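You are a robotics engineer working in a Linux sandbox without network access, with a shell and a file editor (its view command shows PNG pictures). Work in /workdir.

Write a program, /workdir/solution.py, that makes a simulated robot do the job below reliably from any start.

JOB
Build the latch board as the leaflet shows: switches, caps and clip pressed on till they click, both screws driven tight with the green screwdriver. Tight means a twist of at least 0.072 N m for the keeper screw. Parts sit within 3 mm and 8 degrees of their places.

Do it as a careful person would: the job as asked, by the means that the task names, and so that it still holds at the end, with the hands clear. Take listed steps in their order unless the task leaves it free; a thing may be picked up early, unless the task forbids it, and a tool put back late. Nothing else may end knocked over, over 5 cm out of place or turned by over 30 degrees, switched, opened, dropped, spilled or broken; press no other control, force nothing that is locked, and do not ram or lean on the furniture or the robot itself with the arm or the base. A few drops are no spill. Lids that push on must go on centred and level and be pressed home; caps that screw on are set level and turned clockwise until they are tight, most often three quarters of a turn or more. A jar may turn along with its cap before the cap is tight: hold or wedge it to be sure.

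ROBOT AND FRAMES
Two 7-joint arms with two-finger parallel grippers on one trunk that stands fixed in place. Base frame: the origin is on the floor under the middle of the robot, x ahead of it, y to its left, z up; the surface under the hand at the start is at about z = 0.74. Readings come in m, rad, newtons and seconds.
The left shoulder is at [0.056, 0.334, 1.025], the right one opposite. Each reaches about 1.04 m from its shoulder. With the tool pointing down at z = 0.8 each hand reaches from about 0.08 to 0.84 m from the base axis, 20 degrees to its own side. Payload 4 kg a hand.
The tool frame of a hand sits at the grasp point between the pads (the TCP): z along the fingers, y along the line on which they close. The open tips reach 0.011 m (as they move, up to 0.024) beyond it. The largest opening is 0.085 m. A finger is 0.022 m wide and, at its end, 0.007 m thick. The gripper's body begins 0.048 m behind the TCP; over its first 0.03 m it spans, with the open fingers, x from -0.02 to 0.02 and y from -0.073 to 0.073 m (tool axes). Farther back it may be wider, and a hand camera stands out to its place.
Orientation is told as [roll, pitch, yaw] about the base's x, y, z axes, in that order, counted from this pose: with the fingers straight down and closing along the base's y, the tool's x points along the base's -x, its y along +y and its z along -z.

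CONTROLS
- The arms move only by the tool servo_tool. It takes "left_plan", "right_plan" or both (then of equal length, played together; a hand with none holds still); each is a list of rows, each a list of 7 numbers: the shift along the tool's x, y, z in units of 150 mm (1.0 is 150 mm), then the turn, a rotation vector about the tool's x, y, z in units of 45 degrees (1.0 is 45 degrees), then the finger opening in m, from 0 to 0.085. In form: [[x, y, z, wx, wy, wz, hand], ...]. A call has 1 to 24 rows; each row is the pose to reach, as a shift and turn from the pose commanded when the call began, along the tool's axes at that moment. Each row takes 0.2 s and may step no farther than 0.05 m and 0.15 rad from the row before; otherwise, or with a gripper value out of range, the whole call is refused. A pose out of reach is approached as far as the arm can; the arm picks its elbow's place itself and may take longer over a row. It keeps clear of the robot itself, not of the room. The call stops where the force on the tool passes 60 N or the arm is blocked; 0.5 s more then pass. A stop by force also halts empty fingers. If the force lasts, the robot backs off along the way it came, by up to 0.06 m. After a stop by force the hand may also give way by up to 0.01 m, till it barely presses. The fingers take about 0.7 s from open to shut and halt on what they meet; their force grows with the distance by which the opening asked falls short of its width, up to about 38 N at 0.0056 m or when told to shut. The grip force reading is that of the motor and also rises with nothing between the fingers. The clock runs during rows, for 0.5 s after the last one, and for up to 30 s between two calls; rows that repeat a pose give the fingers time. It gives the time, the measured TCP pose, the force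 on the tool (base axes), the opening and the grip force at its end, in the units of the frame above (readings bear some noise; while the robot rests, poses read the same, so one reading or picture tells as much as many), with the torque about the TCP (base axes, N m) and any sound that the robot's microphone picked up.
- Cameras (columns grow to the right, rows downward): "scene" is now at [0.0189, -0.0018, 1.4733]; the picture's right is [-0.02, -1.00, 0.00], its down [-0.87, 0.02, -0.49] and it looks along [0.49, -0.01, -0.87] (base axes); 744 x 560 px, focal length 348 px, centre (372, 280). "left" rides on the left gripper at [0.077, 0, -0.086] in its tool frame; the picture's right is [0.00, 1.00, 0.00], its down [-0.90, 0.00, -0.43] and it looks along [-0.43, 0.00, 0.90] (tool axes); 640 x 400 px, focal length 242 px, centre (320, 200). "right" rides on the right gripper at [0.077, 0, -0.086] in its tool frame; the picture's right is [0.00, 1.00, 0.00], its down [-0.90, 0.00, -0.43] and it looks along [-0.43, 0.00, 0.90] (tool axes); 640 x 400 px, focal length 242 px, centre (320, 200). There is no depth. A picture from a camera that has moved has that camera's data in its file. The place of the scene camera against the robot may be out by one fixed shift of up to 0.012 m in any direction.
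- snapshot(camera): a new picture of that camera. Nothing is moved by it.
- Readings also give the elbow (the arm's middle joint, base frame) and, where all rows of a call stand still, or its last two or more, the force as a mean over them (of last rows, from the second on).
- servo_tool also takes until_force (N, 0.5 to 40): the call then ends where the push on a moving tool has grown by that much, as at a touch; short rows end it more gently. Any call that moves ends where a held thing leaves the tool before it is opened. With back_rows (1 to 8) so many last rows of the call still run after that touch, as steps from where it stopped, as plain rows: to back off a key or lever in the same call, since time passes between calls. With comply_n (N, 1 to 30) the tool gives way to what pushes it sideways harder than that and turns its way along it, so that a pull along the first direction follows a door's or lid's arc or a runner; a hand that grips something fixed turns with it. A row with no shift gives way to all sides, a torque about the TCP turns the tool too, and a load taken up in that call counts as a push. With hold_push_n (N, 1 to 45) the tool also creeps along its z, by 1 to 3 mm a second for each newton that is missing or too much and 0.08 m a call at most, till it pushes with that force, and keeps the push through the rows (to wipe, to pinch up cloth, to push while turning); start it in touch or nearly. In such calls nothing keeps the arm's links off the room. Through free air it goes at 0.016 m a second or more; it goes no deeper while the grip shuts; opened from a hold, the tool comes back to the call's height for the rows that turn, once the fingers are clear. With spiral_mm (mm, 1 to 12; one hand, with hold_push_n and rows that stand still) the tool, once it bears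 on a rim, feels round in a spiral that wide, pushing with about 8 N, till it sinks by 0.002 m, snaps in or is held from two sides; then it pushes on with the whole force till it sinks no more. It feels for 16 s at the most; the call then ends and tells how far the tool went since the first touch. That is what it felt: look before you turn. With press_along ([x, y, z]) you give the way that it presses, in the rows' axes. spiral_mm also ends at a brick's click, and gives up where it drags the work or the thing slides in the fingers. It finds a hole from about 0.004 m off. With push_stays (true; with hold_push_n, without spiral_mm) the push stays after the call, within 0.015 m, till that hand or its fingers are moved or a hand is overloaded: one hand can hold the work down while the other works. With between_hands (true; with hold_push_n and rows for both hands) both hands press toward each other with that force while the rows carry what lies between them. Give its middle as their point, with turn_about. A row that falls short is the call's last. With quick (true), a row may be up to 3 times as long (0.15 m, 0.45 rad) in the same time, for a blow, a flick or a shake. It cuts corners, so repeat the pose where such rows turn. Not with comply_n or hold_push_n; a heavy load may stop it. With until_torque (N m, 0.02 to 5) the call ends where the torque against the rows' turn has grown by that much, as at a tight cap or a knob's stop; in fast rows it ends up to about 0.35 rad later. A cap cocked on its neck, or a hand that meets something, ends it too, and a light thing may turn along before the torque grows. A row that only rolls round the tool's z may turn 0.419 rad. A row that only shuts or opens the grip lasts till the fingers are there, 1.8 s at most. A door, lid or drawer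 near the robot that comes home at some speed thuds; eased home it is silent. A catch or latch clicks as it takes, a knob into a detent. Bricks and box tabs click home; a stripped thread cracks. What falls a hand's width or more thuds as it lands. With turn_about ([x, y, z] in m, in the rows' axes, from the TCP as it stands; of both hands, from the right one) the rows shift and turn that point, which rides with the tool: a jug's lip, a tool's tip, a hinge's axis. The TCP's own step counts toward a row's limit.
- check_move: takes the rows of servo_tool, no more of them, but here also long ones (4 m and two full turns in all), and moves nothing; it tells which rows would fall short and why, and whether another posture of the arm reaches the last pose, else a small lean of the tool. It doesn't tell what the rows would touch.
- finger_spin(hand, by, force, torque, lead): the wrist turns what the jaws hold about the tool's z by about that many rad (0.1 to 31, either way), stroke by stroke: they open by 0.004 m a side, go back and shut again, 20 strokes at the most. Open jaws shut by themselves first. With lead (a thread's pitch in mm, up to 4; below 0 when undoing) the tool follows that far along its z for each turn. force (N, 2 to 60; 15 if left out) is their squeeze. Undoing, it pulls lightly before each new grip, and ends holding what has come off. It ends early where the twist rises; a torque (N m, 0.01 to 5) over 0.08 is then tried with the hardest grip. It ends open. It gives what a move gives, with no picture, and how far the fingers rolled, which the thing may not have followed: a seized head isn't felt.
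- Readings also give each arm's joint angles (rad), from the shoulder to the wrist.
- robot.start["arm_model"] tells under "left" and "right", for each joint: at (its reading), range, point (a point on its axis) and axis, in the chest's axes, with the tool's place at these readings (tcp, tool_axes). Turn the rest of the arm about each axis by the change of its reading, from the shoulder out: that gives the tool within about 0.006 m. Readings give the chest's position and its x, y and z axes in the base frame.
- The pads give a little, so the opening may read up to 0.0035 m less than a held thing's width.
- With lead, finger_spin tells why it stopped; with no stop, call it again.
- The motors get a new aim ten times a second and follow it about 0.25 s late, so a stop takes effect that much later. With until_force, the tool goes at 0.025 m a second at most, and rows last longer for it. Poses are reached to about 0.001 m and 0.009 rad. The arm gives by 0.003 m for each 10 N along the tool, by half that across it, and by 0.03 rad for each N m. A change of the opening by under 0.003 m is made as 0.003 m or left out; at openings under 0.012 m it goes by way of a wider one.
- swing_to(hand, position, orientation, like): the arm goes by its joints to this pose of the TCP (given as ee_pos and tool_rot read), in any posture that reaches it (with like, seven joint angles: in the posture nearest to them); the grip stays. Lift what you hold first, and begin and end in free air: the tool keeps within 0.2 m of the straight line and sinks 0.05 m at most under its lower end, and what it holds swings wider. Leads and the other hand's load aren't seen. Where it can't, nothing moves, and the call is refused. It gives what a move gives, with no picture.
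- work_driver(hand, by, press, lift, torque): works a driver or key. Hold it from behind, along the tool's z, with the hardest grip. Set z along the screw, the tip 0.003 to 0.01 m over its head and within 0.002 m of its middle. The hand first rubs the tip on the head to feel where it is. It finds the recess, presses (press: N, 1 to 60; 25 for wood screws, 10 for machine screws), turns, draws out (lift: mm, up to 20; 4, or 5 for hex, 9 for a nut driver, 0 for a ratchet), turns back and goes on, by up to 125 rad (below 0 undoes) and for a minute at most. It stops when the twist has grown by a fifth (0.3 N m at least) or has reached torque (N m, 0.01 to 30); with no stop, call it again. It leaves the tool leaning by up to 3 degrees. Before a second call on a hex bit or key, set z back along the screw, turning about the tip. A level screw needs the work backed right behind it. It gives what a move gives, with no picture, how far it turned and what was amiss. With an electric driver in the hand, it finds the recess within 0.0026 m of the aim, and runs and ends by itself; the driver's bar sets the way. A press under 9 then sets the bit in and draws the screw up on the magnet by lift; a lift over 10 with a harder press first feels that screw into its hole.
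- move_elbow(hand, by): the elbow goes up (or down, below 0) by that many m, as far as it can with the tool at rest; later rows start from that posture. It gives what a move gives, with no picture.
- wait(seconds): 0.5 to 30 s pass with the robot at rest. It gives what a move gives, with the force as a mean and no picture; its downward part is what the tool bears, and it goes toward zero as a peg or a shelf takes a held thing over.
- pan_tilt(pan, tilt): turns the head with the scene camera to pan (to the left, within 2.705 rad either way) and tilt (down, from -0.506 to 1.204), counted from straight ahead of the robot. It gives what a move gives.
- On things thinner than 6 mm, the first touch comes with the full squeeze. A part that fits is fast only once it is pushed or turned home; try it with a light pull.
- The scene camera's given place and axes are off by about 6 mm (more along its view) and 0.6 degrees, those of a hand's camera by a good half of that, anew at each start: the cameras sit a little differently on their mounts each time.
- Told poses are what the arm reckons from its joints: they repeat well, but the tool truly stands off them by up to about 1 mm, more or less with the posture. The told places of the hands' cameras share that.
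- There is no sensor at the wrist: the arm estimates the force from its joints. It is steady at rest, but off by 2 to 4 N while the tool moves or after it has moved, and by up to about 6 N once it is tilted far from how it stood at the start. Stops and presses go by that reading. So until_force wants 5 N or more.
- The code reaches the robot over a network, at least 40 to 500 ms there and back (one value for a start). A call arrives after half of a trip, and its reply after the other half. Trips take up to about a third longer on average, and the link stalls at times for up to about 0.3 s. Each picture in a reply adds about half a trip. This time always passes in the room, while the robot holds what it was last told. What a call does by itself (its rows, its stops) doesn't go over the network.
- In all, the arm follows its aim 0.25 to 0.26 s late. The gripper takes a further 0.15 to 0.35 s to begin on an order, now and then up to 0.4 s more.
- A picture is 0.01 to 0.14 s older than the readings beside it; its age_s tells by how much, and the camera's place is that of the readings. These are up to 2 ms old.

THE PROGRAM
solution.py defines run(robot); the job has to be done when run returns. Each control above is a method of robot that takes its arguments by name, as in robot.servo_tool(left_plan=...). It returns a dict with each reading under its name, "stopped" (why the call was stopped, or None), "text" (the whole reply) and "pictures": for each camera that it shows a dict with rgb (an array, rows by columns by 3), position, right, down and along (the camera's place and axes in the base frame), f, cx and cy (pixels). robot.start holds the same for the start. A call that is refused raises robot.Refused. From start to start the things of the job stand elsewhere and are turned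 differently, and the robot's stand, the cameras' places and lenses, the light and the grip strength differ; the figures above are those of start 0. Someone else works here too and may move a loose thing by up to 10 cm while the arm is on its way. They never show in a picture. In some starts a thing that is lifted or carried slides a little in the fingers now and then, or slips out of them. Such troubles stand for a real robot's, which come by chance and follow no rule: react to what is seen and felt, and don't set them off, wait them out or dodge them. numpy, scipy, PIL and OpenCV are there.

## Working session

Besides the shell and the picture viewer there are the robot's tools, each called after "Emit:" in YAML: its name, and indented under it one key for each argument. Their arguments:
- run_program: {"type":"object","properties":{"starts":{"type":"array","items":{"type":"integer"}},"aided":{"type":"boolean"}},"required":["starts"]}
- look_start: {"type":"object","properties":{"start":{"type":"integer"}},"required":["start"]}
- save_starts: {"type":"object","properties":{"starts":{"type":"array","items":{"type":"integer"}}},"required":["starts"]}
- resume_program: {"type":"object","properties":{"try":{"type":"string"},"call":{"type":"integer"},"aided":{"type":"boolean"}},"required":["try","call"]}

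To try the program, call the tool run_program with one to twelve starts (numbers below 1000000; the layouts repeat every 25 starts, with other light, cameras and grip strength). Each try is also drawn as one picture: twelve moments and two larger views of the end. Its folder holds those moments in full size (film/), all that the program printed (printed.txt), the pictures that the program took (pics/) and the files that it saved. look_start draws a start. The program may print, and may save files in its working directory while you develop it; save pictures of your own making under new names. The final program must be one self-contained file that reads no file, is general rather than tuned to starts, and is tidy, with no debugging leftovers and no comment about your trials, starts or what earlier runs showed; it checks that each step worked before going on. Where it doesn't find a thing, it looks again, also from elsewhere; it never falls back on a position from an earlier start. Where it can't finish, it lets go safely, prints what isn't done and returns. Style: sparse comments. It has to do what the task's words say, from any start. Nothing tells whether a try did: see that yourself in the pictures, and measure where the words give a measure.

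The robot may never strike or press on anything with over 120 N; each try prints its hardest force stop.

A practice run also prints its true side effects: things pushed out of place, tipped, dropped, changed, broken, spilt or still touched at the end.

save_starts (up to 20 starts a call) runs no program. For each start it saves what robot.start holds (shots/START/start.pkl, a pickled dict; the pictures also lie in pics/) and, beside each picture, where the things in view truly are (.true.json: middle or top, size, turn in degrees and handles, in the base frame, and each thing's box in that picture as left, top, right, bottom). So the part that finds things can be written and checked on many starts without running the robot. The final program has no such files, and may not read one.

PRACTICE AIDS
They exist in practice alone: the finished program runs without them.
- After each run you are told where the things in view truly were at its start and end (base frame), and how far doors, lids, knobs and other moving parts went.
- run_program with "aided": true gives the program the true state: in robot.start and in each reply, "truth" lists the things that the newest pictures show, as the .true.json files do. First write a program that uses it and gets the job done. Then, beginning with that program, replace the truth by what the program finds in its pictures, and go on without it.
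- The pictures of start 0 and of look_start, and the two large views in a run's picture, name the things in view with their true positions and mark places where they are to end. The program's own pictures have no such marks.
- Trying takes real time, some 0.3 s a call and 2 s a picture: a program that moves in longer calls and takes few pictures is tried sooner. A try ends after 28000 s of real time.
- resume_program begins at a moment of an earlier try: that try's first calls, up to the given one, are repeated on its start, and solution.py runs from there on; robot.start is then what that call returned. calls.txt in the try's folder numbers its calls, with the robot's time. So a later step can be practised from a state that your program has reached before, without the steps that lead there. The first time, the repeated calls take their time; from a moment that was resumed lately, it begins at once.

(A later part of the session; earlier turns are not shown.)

```bash
cd /workdir; ls runs runs/002_start0 runs/002_start0/pics | head -100; cat runs/002_start0/calls.txt | cut -c1-250
```

```text
runs:
002_start0

runs/002_start0:
calls.txt
e1.pkl
film
film.png
pics
printed.txt
solution.py

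runs/002_start0/pics:
000_left.json
000_left.png
000_right.json
000_right.png
000_scene.json
000_scene.png
003_right.json
003_right.png
006_right.json
006_right.png
008_right.json
008_right.png
010_right.json
010_right.png
013_right.json
013_right.png
015_right.json
015_right.png
018_right.json
018_right.png
020_right.json
020_right.png
022_right.json
022_right.png
025_right.json
025_right.png
027_right.json
027_right.png
029_right.json
029_right.png
032_right.json
032_right.png
034_right.json
034_right.png
036_right.json
036_right.png
039_right.json
039_right.png
041_right.json
041_right.png
044_right.json
044_right.png
1 2.0 s servo_tool
2 4.4 s servo_tool
3 4.7 s snapshot
4 10.3 s servo_tool
5 10.6 s snapshot
6 11.8 s servo_tool
7 12.1 s snapshot
8 14.1 s servo_tool
9 14.3 s snapshot
10 16.3 s servo_tool
11 16.6 s snapshot
12 19.2 s servo_tool
13 19.4 s snapshot
14 22.2 s servo_tool
15 22.5 s snapshot
16 24.8 s servo_tool
17 25.1 s snapshot
18 26.6 s servo_tool
19 26.9 s snapshot
20 30.7 s servo_tool
21 31.0 s snapshot
22 33.3 s servo_tool
23 33.6 s snapshot
24 35.0 s servo_tool
25 35.3 s snapshot
26 36.8 s servo_tool
27 37.1 s snapshot
28 38.5 s servo_tool
29 38.8 s snapshot
30 40.3 s servo_tool
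31 40.6 s snapshot
32 42.8 s servo_tool
33 43.1 s snapshot
34 45.8 s servo_tool
35 46.0 s snapshot
36 48.4 s servo_tool
37 48.6 s snapshot
```

View /workdir/runs/002_start0/film.png

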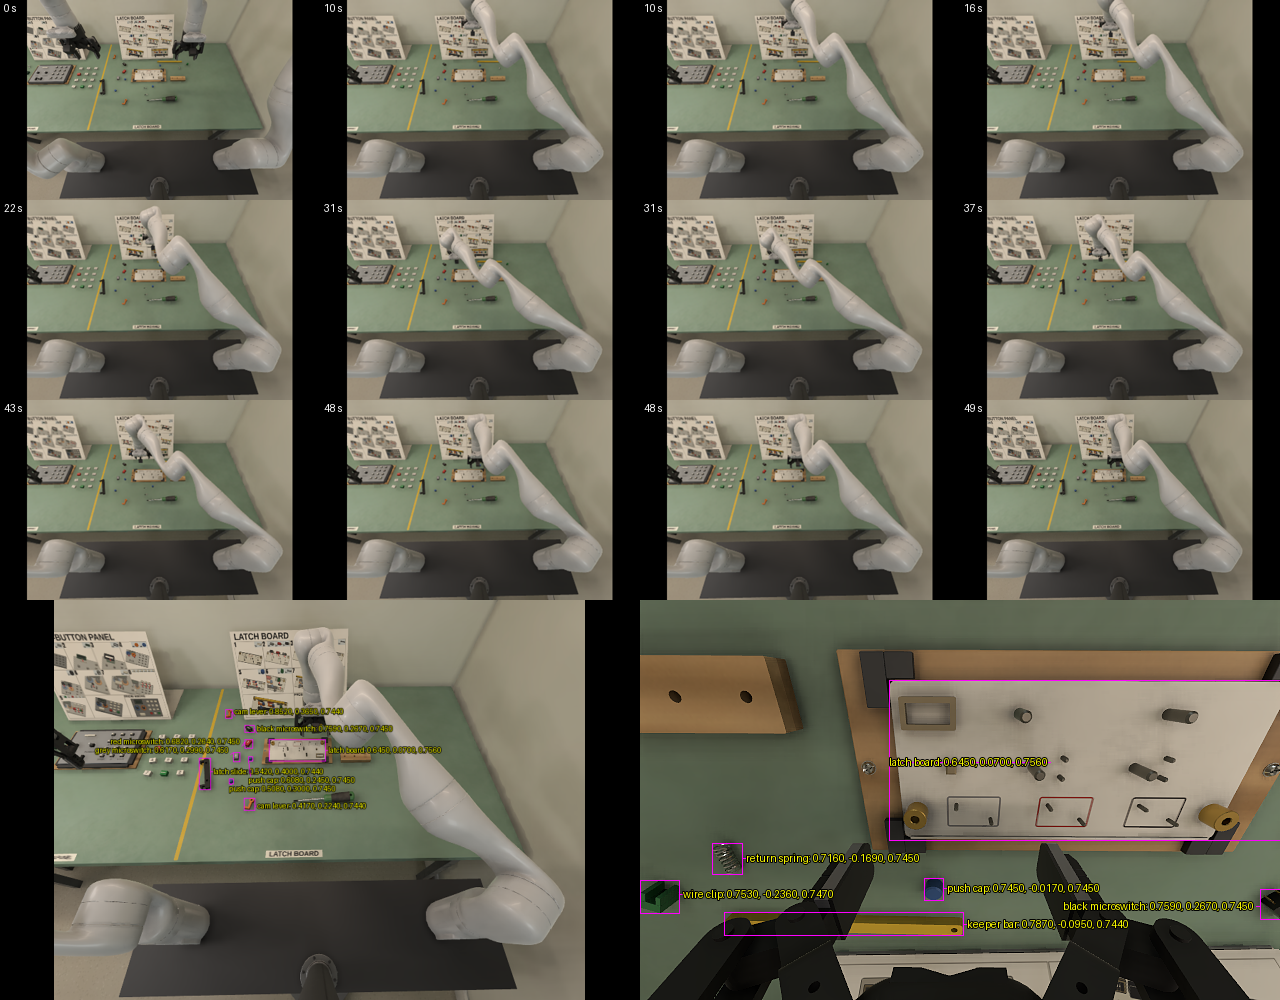

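```bash
cd /workdir; cat > dev/mont.py <<'EOF'
import sys
from PIL import Image
def mont(files, out, cols=2, rot=False, crop=None, scale=1.0):
    ims=[Image.open(f).convert('RGB') if isinstance(f,str) else Image.fromarray(f) for f in files]
    if crop: ims=[i.crop(crop) for i in ims]
    if rot: ims=[i.rotate(180) for i in ims]
    if scale!=1: ims=[i.resize((int(i.width*scale),int(i.height*scale)),Image.BICUBIC) for i in ims]
    w=max(i.width for i in ims); h=max(i.height for i in ims)
    W=Image.new('RGB',(w*cols,h*((len(ims)+cols-1)//cols)))
    for k,i in enumerate(ims): W.paste(i,((k%cols)*w,(k//cols)*h))
    W.save(out)
EOF
python3 - <<'EOF'
import sys; sys.path.insert(0,'dev')
from mont import mont
import pickle
o=pickle.load(open('runs/002_start0/e1.pkl','rb'))
mont([o[i][3]['rgb'] for i in (1,0,5,6,7,8,9)],'/tmp/a.png',2,True,scale=1.4)
EOF
```

```text
(no output)
```

View /tmp/a.png

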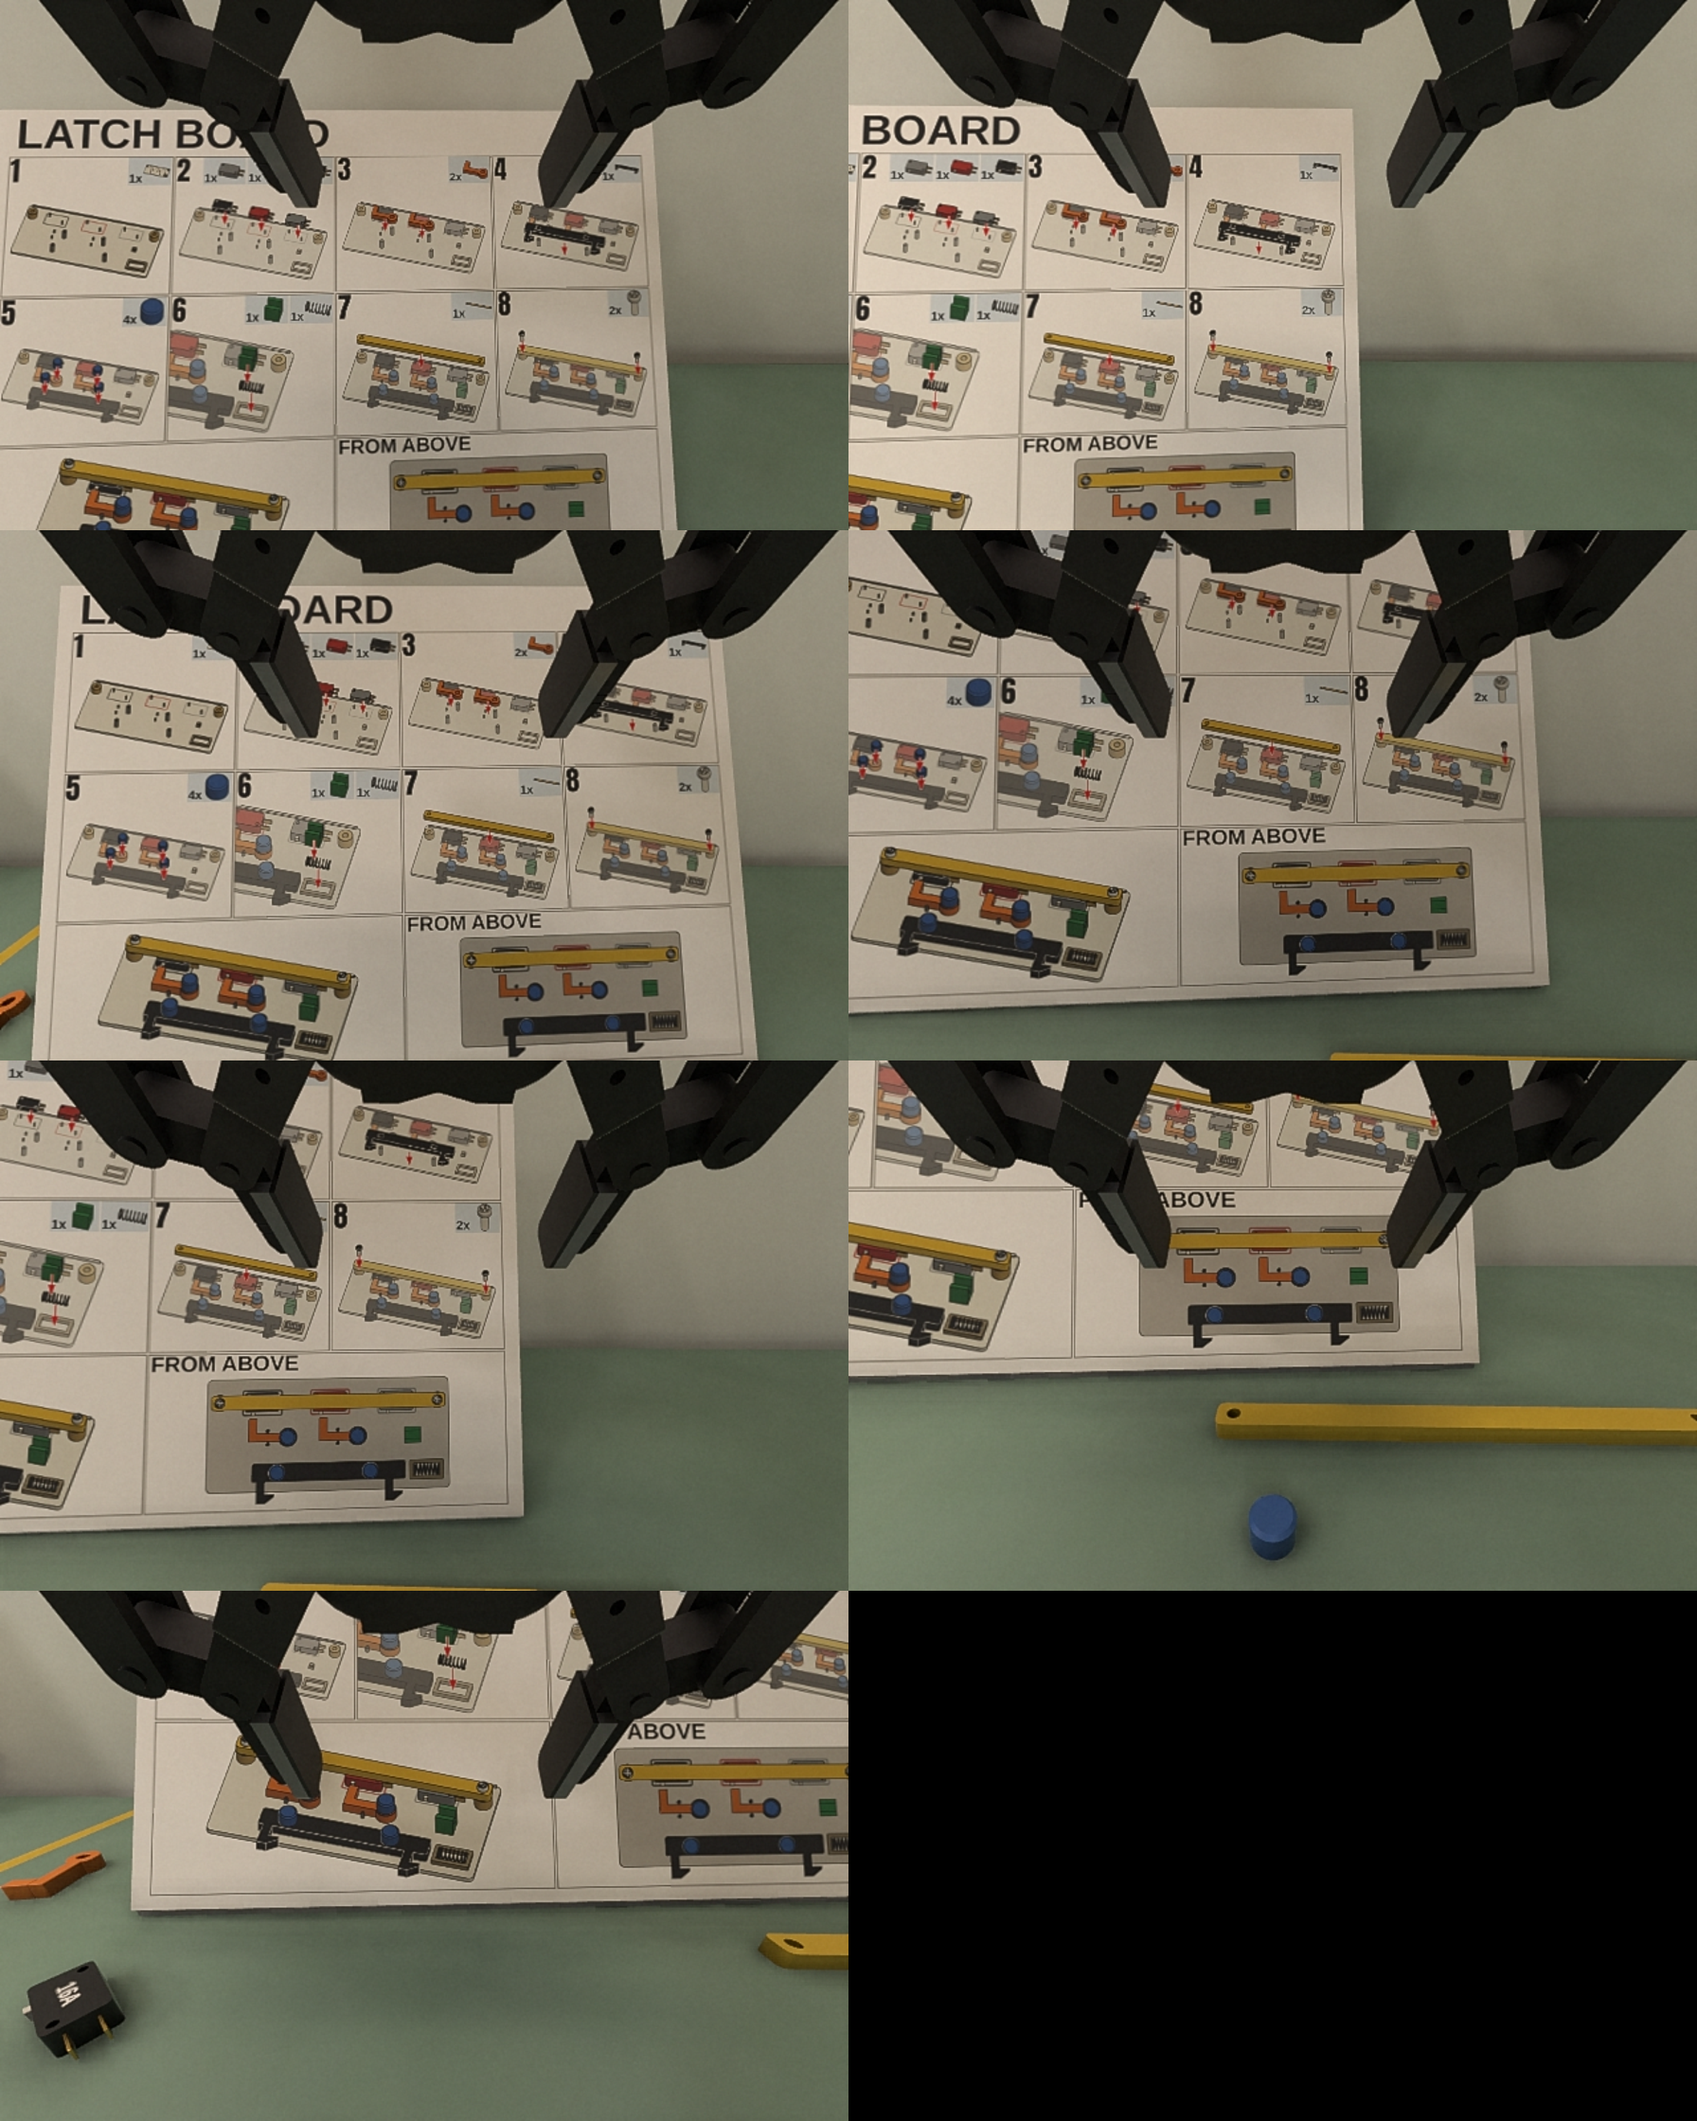

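```bash
cd /workdir; python3 - <<'EOF'
import sys; sys.path.insert(0,'dev')
from mont import mont
import pickle, numpy as np
from PIL import Image
o=pickle.load(open('runs/002_start0/e1.pkl','rb'))
def c(i,box,s): 
    im=Image.fromarray(o[i][3]['rgb']).rotate(180).crop(box); return np.array(im.resize((im.width*s,im.height*s),Image.LANCZOS))
mont([c(8,(200,100,440,230),4),c(9,(140,100,390,230),4),c(0,(0,110,240,220),4),c(6,(0,105,240,225),4),c(7,(140,225,380,345),4),c(6,(0,225,240,345),4)],'/tmp/a.png',2)
mont([o[i][3]['rgb'] for i in (15,16,17,10)],'/tmp/b.png',2,True,scale=1.45)
EOF
```

```text
(no output)
```

View /tmp/a.png

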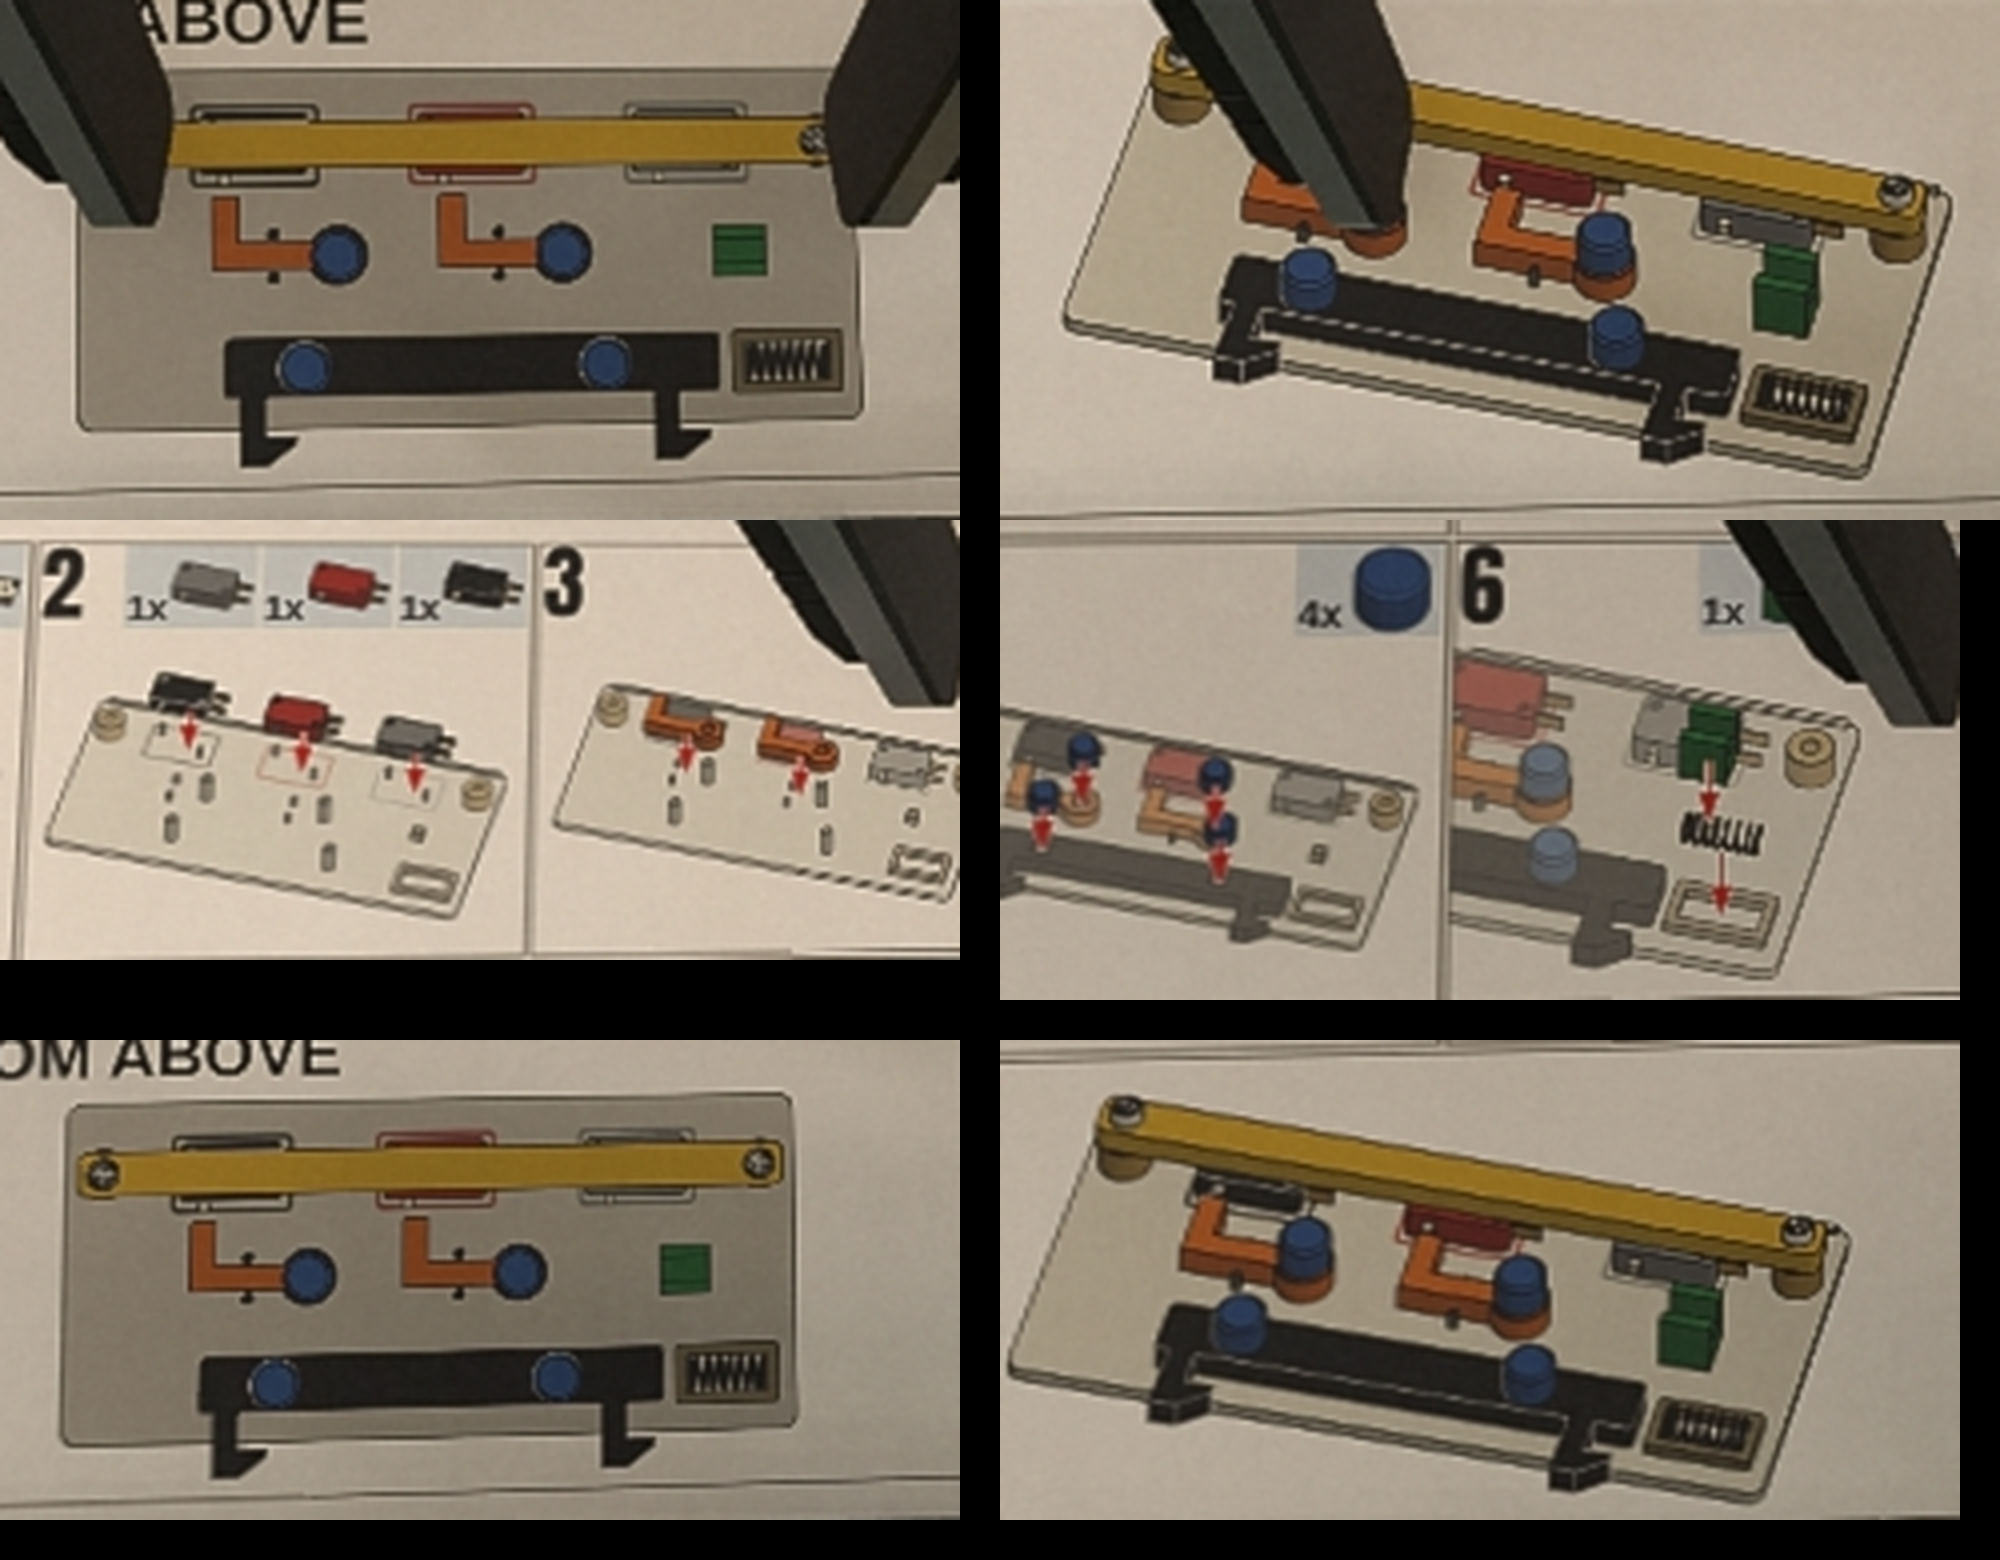

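View /tmp/b.png

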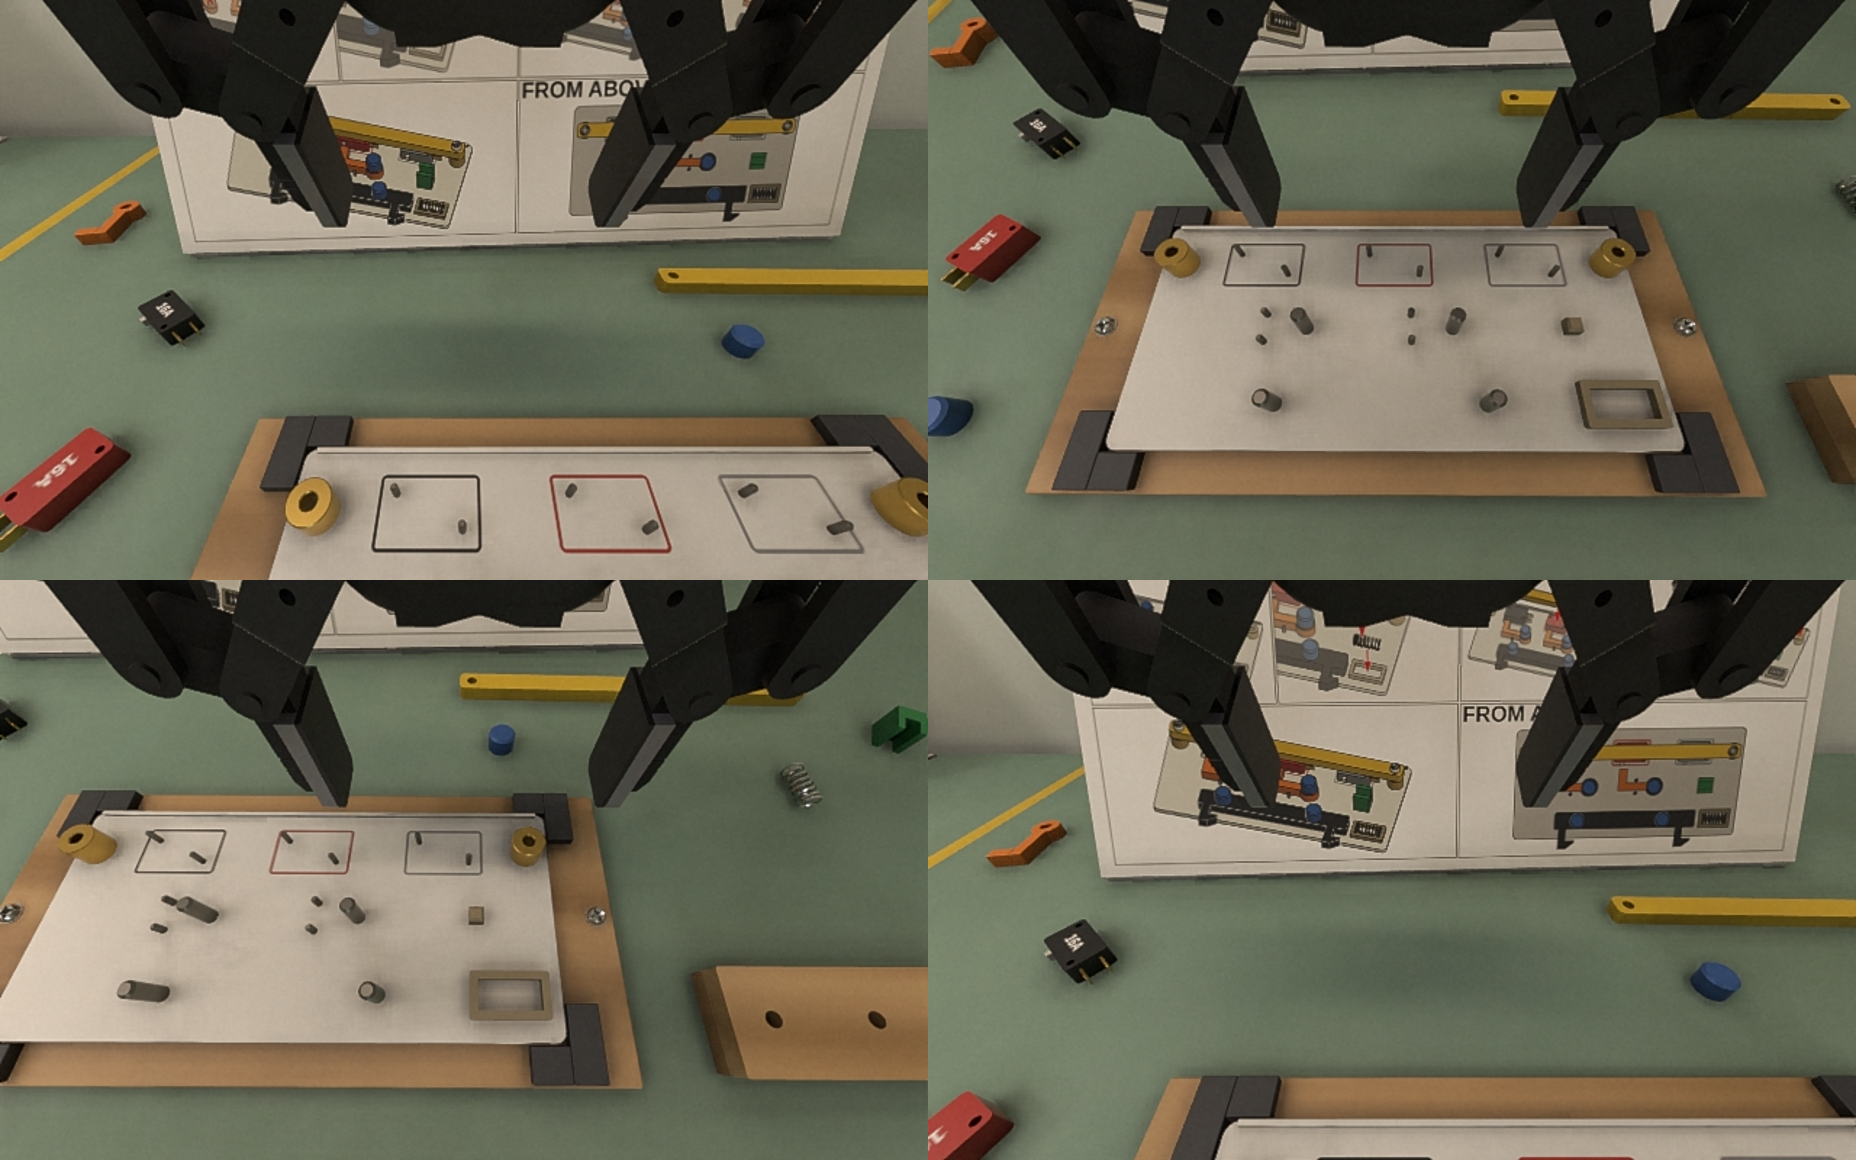

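```bash
cd /workdir; python3 - <<'EOF'
import json, pickle, collections
D=collections.defaultdict(list)
for i in range(12):
    t=json.load(open(f'shots/{i}/pics/000_scene.true.json'))['things']
    s=pickle.load(open(f'shots/{i}/start.pkl','rb'))
    print(i,len(t),s['left_ee_pos'],s['left_tool_rot'],s['right_ee_pos'],s['right_tool_rot'],s['chest position'],s['head pan, tilt'],[round(s['pictures'][c]['f'],1) for c in ('scene','left','right')], s['pictures']['scene']['position'])
    for x in t: D[x['name']].append((i,*x['centre'],x['yaw'],x['tilt']))
for k,v in D.items():
    print(k); print('  ',' '.join(f"{a}:({b:.2f},{c:.2f},{d:.3f},{e:.0f},{f})" for a,b,c,d,e,f in v))
EOF
head -c 2500 runs/002_start0/printed.txt | tail -c 100; ls runs/002_start0/film; cat runs/002_start0/pics/044_right.json
```

```text
0 16 [0.4876, 0.3282, 1.0613] [-0.002, -0.002, 0.002] [0.5236, -0.1451, 1.0148] [0.004, 0.0, 0.0] [0.0, -0.0, 1.0248] [-0.023, 1.054] [348.2, 242.0, 242.0] [ 0.0189 -0.0018  1.4733]
1 16 [0.4509, 0.0911, 1.0687] [0.0, 0.0, 0.0] [0.4801, -0.2555, 1.0646] [0.0, -0.002, 0.0] [0.0001, -0.0, 1.0248] [-0.168, 0.923] [322.6, 242.0, 242.0] [ 0.0278 -0.0141  1.4838]
2 16 [0.4551, 0.2975, 1.0521] [0.0, 0.0, 0.002] [0.5212, -0.1533, 1.0238] [0.0, 0.0, 0.0] [-0.0001, 0.0001, 1.0247] [0.197, 0.923] [369.5, 242.0, 242.0] [0.0273 0.0167 1.4838]
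3 16 [0.4681, 0.2762, 1.0709] [0.0, 0.0, 0.0] [0.4451, -0.1139, 1.0869] [0.002, -0.002, 0.0] [-0.0, -0.0002, 1.0248] [0.188, 0.937] [384.4, 242.0, 242.0] [0.0265 0.0158 1.4827]
4 16 [0.4371, 0.3238, 1.0683] [0.0, -0.002, 0.002] [0.522, -0.15, 0.9839] [0.0, -0.002, 0.0] [-0.0001, 0.0002, 1.0249] [0.07, 0.949] [317.2, 242.0, 242.0] [0.0268 0.0058 1.4816]
5 16 [0.4908, 0.233, 1.0679] [0.0, 0.0, 0.0] [0.4463, -0.1107, 1.0612] [0.0, 0.0, 0.0] [-0.0, -0.0001, 1.0248] [0.183, 0.918] [317.4, 242.0, 242.0] [0.0279 0.0156 1.4843]
6 16 [0.4833, 0.2473, 1.0141] [-0.001, 0.0, 0.0] [0.4092, -0.2102, 1.0843] [0.002, -0.002, 0.0] [-0.0002, 0.0001, 1.0248] [0.101, 0.958] [320.0, 242.0, 242.0] [0.0261 0.0083 1.4809]
7 16 [0.4609, 0.2882, 1.0216] [0.0, -0.002, -0.002] [0.4454, -0.1138, 1.0443] [0.0, 0.0, 0.0] [-0.0001, -0.0001, 1.0248] [0.091, 0.913] [294.6, 242.0, 242.0] [0.0294 0.0077 1.4848]
8 16 [0.423, 0.1801, 1.0686] [0.002, 0.005, 0.0] [0.4859, -0.2434, 1.0303] [0.0, 0.0, 0.0] [-0.0001, -0.0001, 1.0249] [-0.105, 0.951] [313.8, 242.0, 242.0] [ 0.0265 -0.0087  1.4815]
9 16 [0.4596, 0.2898, 1.0426] [0.0, 0.0, 0.0] [0.5186, -0.1597, 1.0229] [0.0, 0.0, 0.001] [0.0001, -0.0001, 1.0247] [-0.009, 0.934] [312.7, 242.0, 242.0] [ 2.8300e-02 -7.0000e-04  1.4829e+00]
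10 16 [0.4795, 0.2558, 1.0062] [0.002, -0.002, 0.0] [0.5099, -0.1879, 0.998] [-0.002, -0.002, 0.0] [-0.0002, -0.0, 1.0248] [0.11, 0.922] [354.1, 242.0, 242.0] [0.0287 0.0094 1.4841]
11 16 [0.4167, 0.1942, 1.0884] [0.0, 0.0, 0.002] [0.4266, -0.1703, 1.0722] [0.002, 0.0, 0.002] [-0.0, -0.0, 1.0248] [-0.255, 0.946] [363.7, 242.0, 242.0] [ 0.0247 -0.021   1.4819]
cam lever
   0:(0.42,0.22,0.744,-12,0) 0:(0.85,0.36,0.744,9,0) 1:(0.56,0.18,0.744,80,0) 1:(0.64,0.05,0.744,-19,0) 2:(0.56,0.44,0.744,-179,0) 2:(0.74,0.35,0.744,-29,0) 3:(0.62,0.28,0.744,178,0) 3:(0.73,0.31,0.744,80,0) 4:(0.76,0.11,0.744,-132,0) 4:(0.60,0.33,0.744,-142,0) 5:(0.39,0.13,0.744,-110,0) 5:(0.85,0.28,0.744,167,0) 6:(0.52,-0.02,0.744,0,0) 6:(0.62,0.34,0.744,95,0) 7:(0.43,0.11,0.744,-20,0) 7:(0.75,0.29,0.744,76,0) 8:(0.68,0.26,0.744,-175,0) 8:(0.82,0.24,0.744,89,0) 9:(0.53,0.01,0.744,-25,0) 9:(0.73,0.18,0.744,5,0) 10:(0.43,0.29,0.744,150,0) 10:(0.56,0.30,0.744,48,0) 11:(0.47,-0.03,0.744,-83,0) 11:(0.56,0.04,0.744,151,0)
latch slide
   0:(0.54,0.40,0.744,-166,0) 1:(0.51,0.03,0.744,-158,0) 2:(0.49,0.22,0.744,-124,0) 3:(0.50,0.36,0.744,53,0) 4:(0.53,0.14,0.744,-96,0) 5:(0.38,0.30,0.744,-144,0) 6:(0.62,0.24,0.744,8,0) 7:(0.67,0.25,0.744,95,0) 8:(0.42,-0.08,0.744,-15,0) 9:(0.54,0.20,0.744,85,0) 10:(0.68,0.18,0.744,140,0) 11:(0.42,0.04,0.744,92,0)
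return spring
   0:(0.72,-0.17,0.745,4,0) 1:(0.65,-0.42,0.745,148,0) 2:(0.67,-0.16,0.745,-37,0) 3:(0.56,-0.06,0.745,-20,0) 4:(0.66,-0.12,0.745,-137,0) 5:(0.66,-0.29,0.745,18,0) 6:(0.65,-0.27,0.745,15,0) 7:(0.77,-0.29,0.745,-116,165) 8:(0.74,-0.17,0.745,142,0) 9:(0.68,-0.30,0.745,12,0) 10:(0.69,-0.17,0.745,-4,0) 11:(0.54,-0.20,0.745,163,0)
keeper bar
   0:(0.79,-0.10,0.744,89,0) 1:(0.77,-0.36,0.744,-68,0) 2:(0.75,-0.16,0.744,77,0) 3:(0.67,-0.25,0.744,-93,0) 4:(0.77,-0.12,0.744,-91,0) 5:(0.77,-0.03,0.744,84,0) 6:(0.74,-0.11,0.744,-79,0) 7:(0.81,-0.25,0.744,18,0) 8:(0.75,0.06,0.744,106,0) 9:(0.74,-0.21,0.744,-86,0) 10:(0.74,-0.12,0.744,84,0) 11:(0.73,-0.36,0.744,87,0)
black microswitch
   0:(0.76,0.27,0.745,-128,0) 1:(0.78,0.03,0.745,-101,0) 2:(0.73,0.21,0.745,176,0) 3:(0.76,0.22,0.745,-101,0) 4:(0.75,0.03,0.745,124,0) 5:(0.60,0.27,0.745,-91,0) 6:(0.44,0.03,0.745,71,0) 7:(0.74,0.19,0.745,64,0) 8:(0.43,0.04,0.745,-1,0) 9:(0.46,0.01,0.745,127,0) 10:(0.79,0.27,0.745,108,0) 11:(0.75,-0.17,0.745,13,0)
red microswitch
   0:(0.68,0.26,0.745,154,0) 1:(0.51,-0.10,0.745,-133,0) 2:(0.76,0.15,0.745,73,0) 3:(0.52,0.15,0.745,-2,0) 4:(0.47,0.14,0.745,-90,0) 5:(0.49,0.31,0.745,161,0) 6:(0.50,0.23,0.745,83,0) 7:(0.59,0.32,0.745,-127,0) 8:(0.63,0.17,0.745,-81,0) 9:(0.54,0.31,0.745,-180,0) 10:(0.59,0.23,0.745,-113,0) 11:(0.80,0.18,0.745,-100,0)
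grey microswitch
   0:(0.62,0.30,0.745,-178,0) 1:(0.43,0.17,0.745,-59,0) 2:(0.66,0.24,0.745,-147,0) 3:(0.76,0.15,0.745,-75,0) 4:(0.46,0.06,0.745,-79,0) 5:(0.54,0.14,0.745,-82,0) 6:(0.55,0.13,0.745,103,0) 7:(0.83,0.11,0.745,82,0) 8:(0.70,0.21,0.745,-125,0) 9:(0.77,0.07,0.745,-130,0) 10:(0.82,0.20,0.745,-123,0) 11:(0.77,-0.10,0.745,18,0)
push cap
   0:(0.74,-0.02,0.745,166,0) 0:(0.61,0.24,0.745,118,0) 0:(0.54,0.04,0.745,137,0) 0:(0.51,0.30,0.745,147,0) 1:(0.69,0.07,0.745,89,0) 1:(0.75,-0.14,0.745,103,0) 1:(0.78,-0.09,0.745,148,0) 1:(0.55,-0.33,0.745,-173,0) 2:(0.54,0.02,0.745,-77,0) 2:(0.76,0.10,0.745,-4,0) 2:(0.65,0.31,0.745,-74,0) 3:(0.48,0.20,0.745,97,0) 3:(0.54,0.20,0.745,30,0) 3:(0.65,0.23,0.745,143,0) 3:(0.72,0.26,0.745,169,0) 4:(0.55,-0.01,0.745,-80,0) 4:(0.65,0.21,0.745,-96,0) 4:(0.54,0.28,0.745,-77,0) 4:(0.49,-0.04,0.745,-87,0) 5:(0.50,0.25,0.745,87,0) 5:(0.56,0.07,0.745,-166,0) 5:(0.70,-0.16,0.745,-33,0) 5:(0.55,-0.05,0.745,154,0) 6:(0.77,0.21,0.745,73,0) 6:(0.70,0.17,0.745,155,0) 6:(0.54,-0.07,0.745,-45,0) 6:(0.38,0.07,0.745,-112,0) 7:(0.54,0.04,0.745,-85,0) 7:(0.82,-0.00,0.745,143,0) 7:(0.62,0.07,0.745,-138,0) 7:(0.57,0.13,0.745,-96,0) 8:(0.55,0.21,0.745,29,0) 8:(0.77,-0.12,0.745,114,0) 8:(0.47,0.17,0.745,35,0) 8:(0.67,-0.25,0.745,-25,0) 9:(0.75,0.13,0.745,-5,0) 9:(0.69,0.17,0.745,-107,0) 9:(0.49,-0.25,0.745,-50,0) 9:(0.59,-0.35,0.745,139,0) 10:(0.52,0.22,0.745,161,0) 10:(0.77,0.13,0.745,2,0) 10:(0.53,0.07,0.745,-163,0) 10:(0.60,0.17,0.745,87,0) 11:(0.51,-0.07,0.745,-58,0) 11:(0.68,0.08,0.745,-36,0) 11:(0.53,0.10,0.745,-97,0) 11:(0.66,-0.36,0.745,-160,0)
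wire clip
   0:(0.75,-0.24,0.747,153,90) 1:(0.73,0.09,0.747,-88,90) 2:(0.54,-0.10,0.747,63,90) 3:(0.72,-0.26,0.747,-73,90) 4:(0.36,0.13,0.747,-47,90) 5:(0.51,0.03,0.747,-46,90) 6:(0.39,0.01,0.747,29,90) 7:(0.58,0.23,0.747,-156,90) 8:(0.73,-0.23,0.747,134,90) 9:(0.42,0.17,0.747,24,90) 10:(0.53,-0.24,0.747,91,90) 11:(0.55,-0.02,0.747,-90,90)
keeper screw
   0:(0.47,0.09,0.743,158,81) 0:(0.53,0.09,0.743,16,81) 1:(0.72,-0.39,0.743,-101,81) 1:(0.62,0.00,0.747,83,58) 2:(0.62,-0.30,0.744,28,81) 3:(0.48,-0.02,0.743,-150,81) 4:(0.78,-0.08,0.743,1,81) 4:(0.63,-0.29,0.743,160,81) 5:(0.72,-0.08,0.743,44,81) 6:(0.38,-0.04,0.743,-179,81) 6:(0.52,0.07,0.744,144,81) 7:(0.73,-0.19,0.744,-180,81) 7:(0.62,-0.10,0.743,-53,81) 8:(0.56,-0.14,0.743,19,81) 9:(0.53,-0.25,0.743,22,81) 9:(0.53,-0.03,0.743,154,81) 10:(0.79,-0.11,0.743,-37,81) 10:(0.42,-0.05,0.743,104,81) 11:(0.52,-0.01,0.743,17,81) 11:(0.58,-0.46,0.744,164,81)
screw rest
   0:(0.60,-0.14,0.749,-90,0) 2:(0.60,-0.14,0.749,-90,0) 3:(0.60,-0.14,0.749,-90,0) 5:(0.60,-0.20,0.749,-90,0) 8:(0.60,-0.24,0.749,-90,0)
green screwdriver
   1:(0.48,-0.25,0.755,96,0) 2:(0.45,-0.05,0.755,96,0) 3:(0.39,-0.01,0.755,102,0) 4:(0.49,-0.17,0.755,99,0) 5:(0.46,-0.21,0.755,54,0) 7:(0.53,-0.11,0.755,91,0) 8:(0.50,-0.27,0.755,102,0) 9:(0.40,-0.15,0.755,80,0) 10:(0.47,-0.27,0.755,97,0) 11:(0.38,-0.24,0.755,87,0)
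two keycap
   2:(0.55,0.48,0.746,-87,0) 6:(0.55,0.38,0.746,-87,0)
 [0.25, 0.07, -0.05]
left_opening: 0.0853
left_grip_force: 0.1
left_joint angles: [-1.576, 0.801, -100_0s.png
01_10s.png
02_10s.png
03_16s.png
04_22s.png
05_31s.png
06_31s.png
07_37s.png
08_43s.png
09_48s.png
10_48s.png
11_49s.png
{"position": [0.6037, 0.001, 0.8852], "right": [-0.0031, 1.0, 0.001], "down": [0.9049, 0.0023, 0.4257], "along": [0.4257, 0.0022, -0.9049], "f": 242.0, "cx": 320.0, "cy": 200.0, "age_s": 0.129}
```

```bash
cd /workdir; cat > dev/top.py <<'EOF'
import numpy as np, cv2, pickle, sys
from PIL import Image
def topview(c, z=0.745, x=(0.25,0.95), y=(-0.55,0.55), res=0.0017):
    X,Y=np.meshgrid(np.arange(x[1],x[0],-res),np.arange(y[1],y[0],-res),indexing='ij')
    P=np.stack([X,Y,np.full_like(X,z)],-1)-np.array(c['position'])
    d=P@np.array(c['along']); u=P@np.array(c['right'])/d*c['f']+c['cx']-.5; v=P@np.array(c['down'])/d*c['f']+c['cy']-.5
    return cv2.remap(c['rgb'],u.astype('f4'),v.astype('f4'),cv2.INTER_CUBIC)
if __name__=='__main__':
    from mont import mont
    ims=[]
    for i in map(int,sys.argv[1:]):
        s=pickle.load(open(f'shots/{i}/start.pkl','rb'))
        t=np.ascontiguousarray(topview(s['pictures']['scene'])); t=np.clip(t*(130/np.median(t[...,1])),0,255).astype('u1')
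        for sy in (0.334,-0.334):
            cv2.circle(t,(int((0.55-sy)/0.0017),int((0.95-0.058)/0.0017)),int(0.73/0.0017),(255,255,0),1)
        cv2.putText(t,str(i),(5,25),0,1,(255,255,255),2)
        ims.append(t)
    mont(ims,'/tmp/a.png',3)
EOF
python3 dev/top.py 0 1 2 3 4 5 6 7 8 9 10 11
```

```text
(no output)
```

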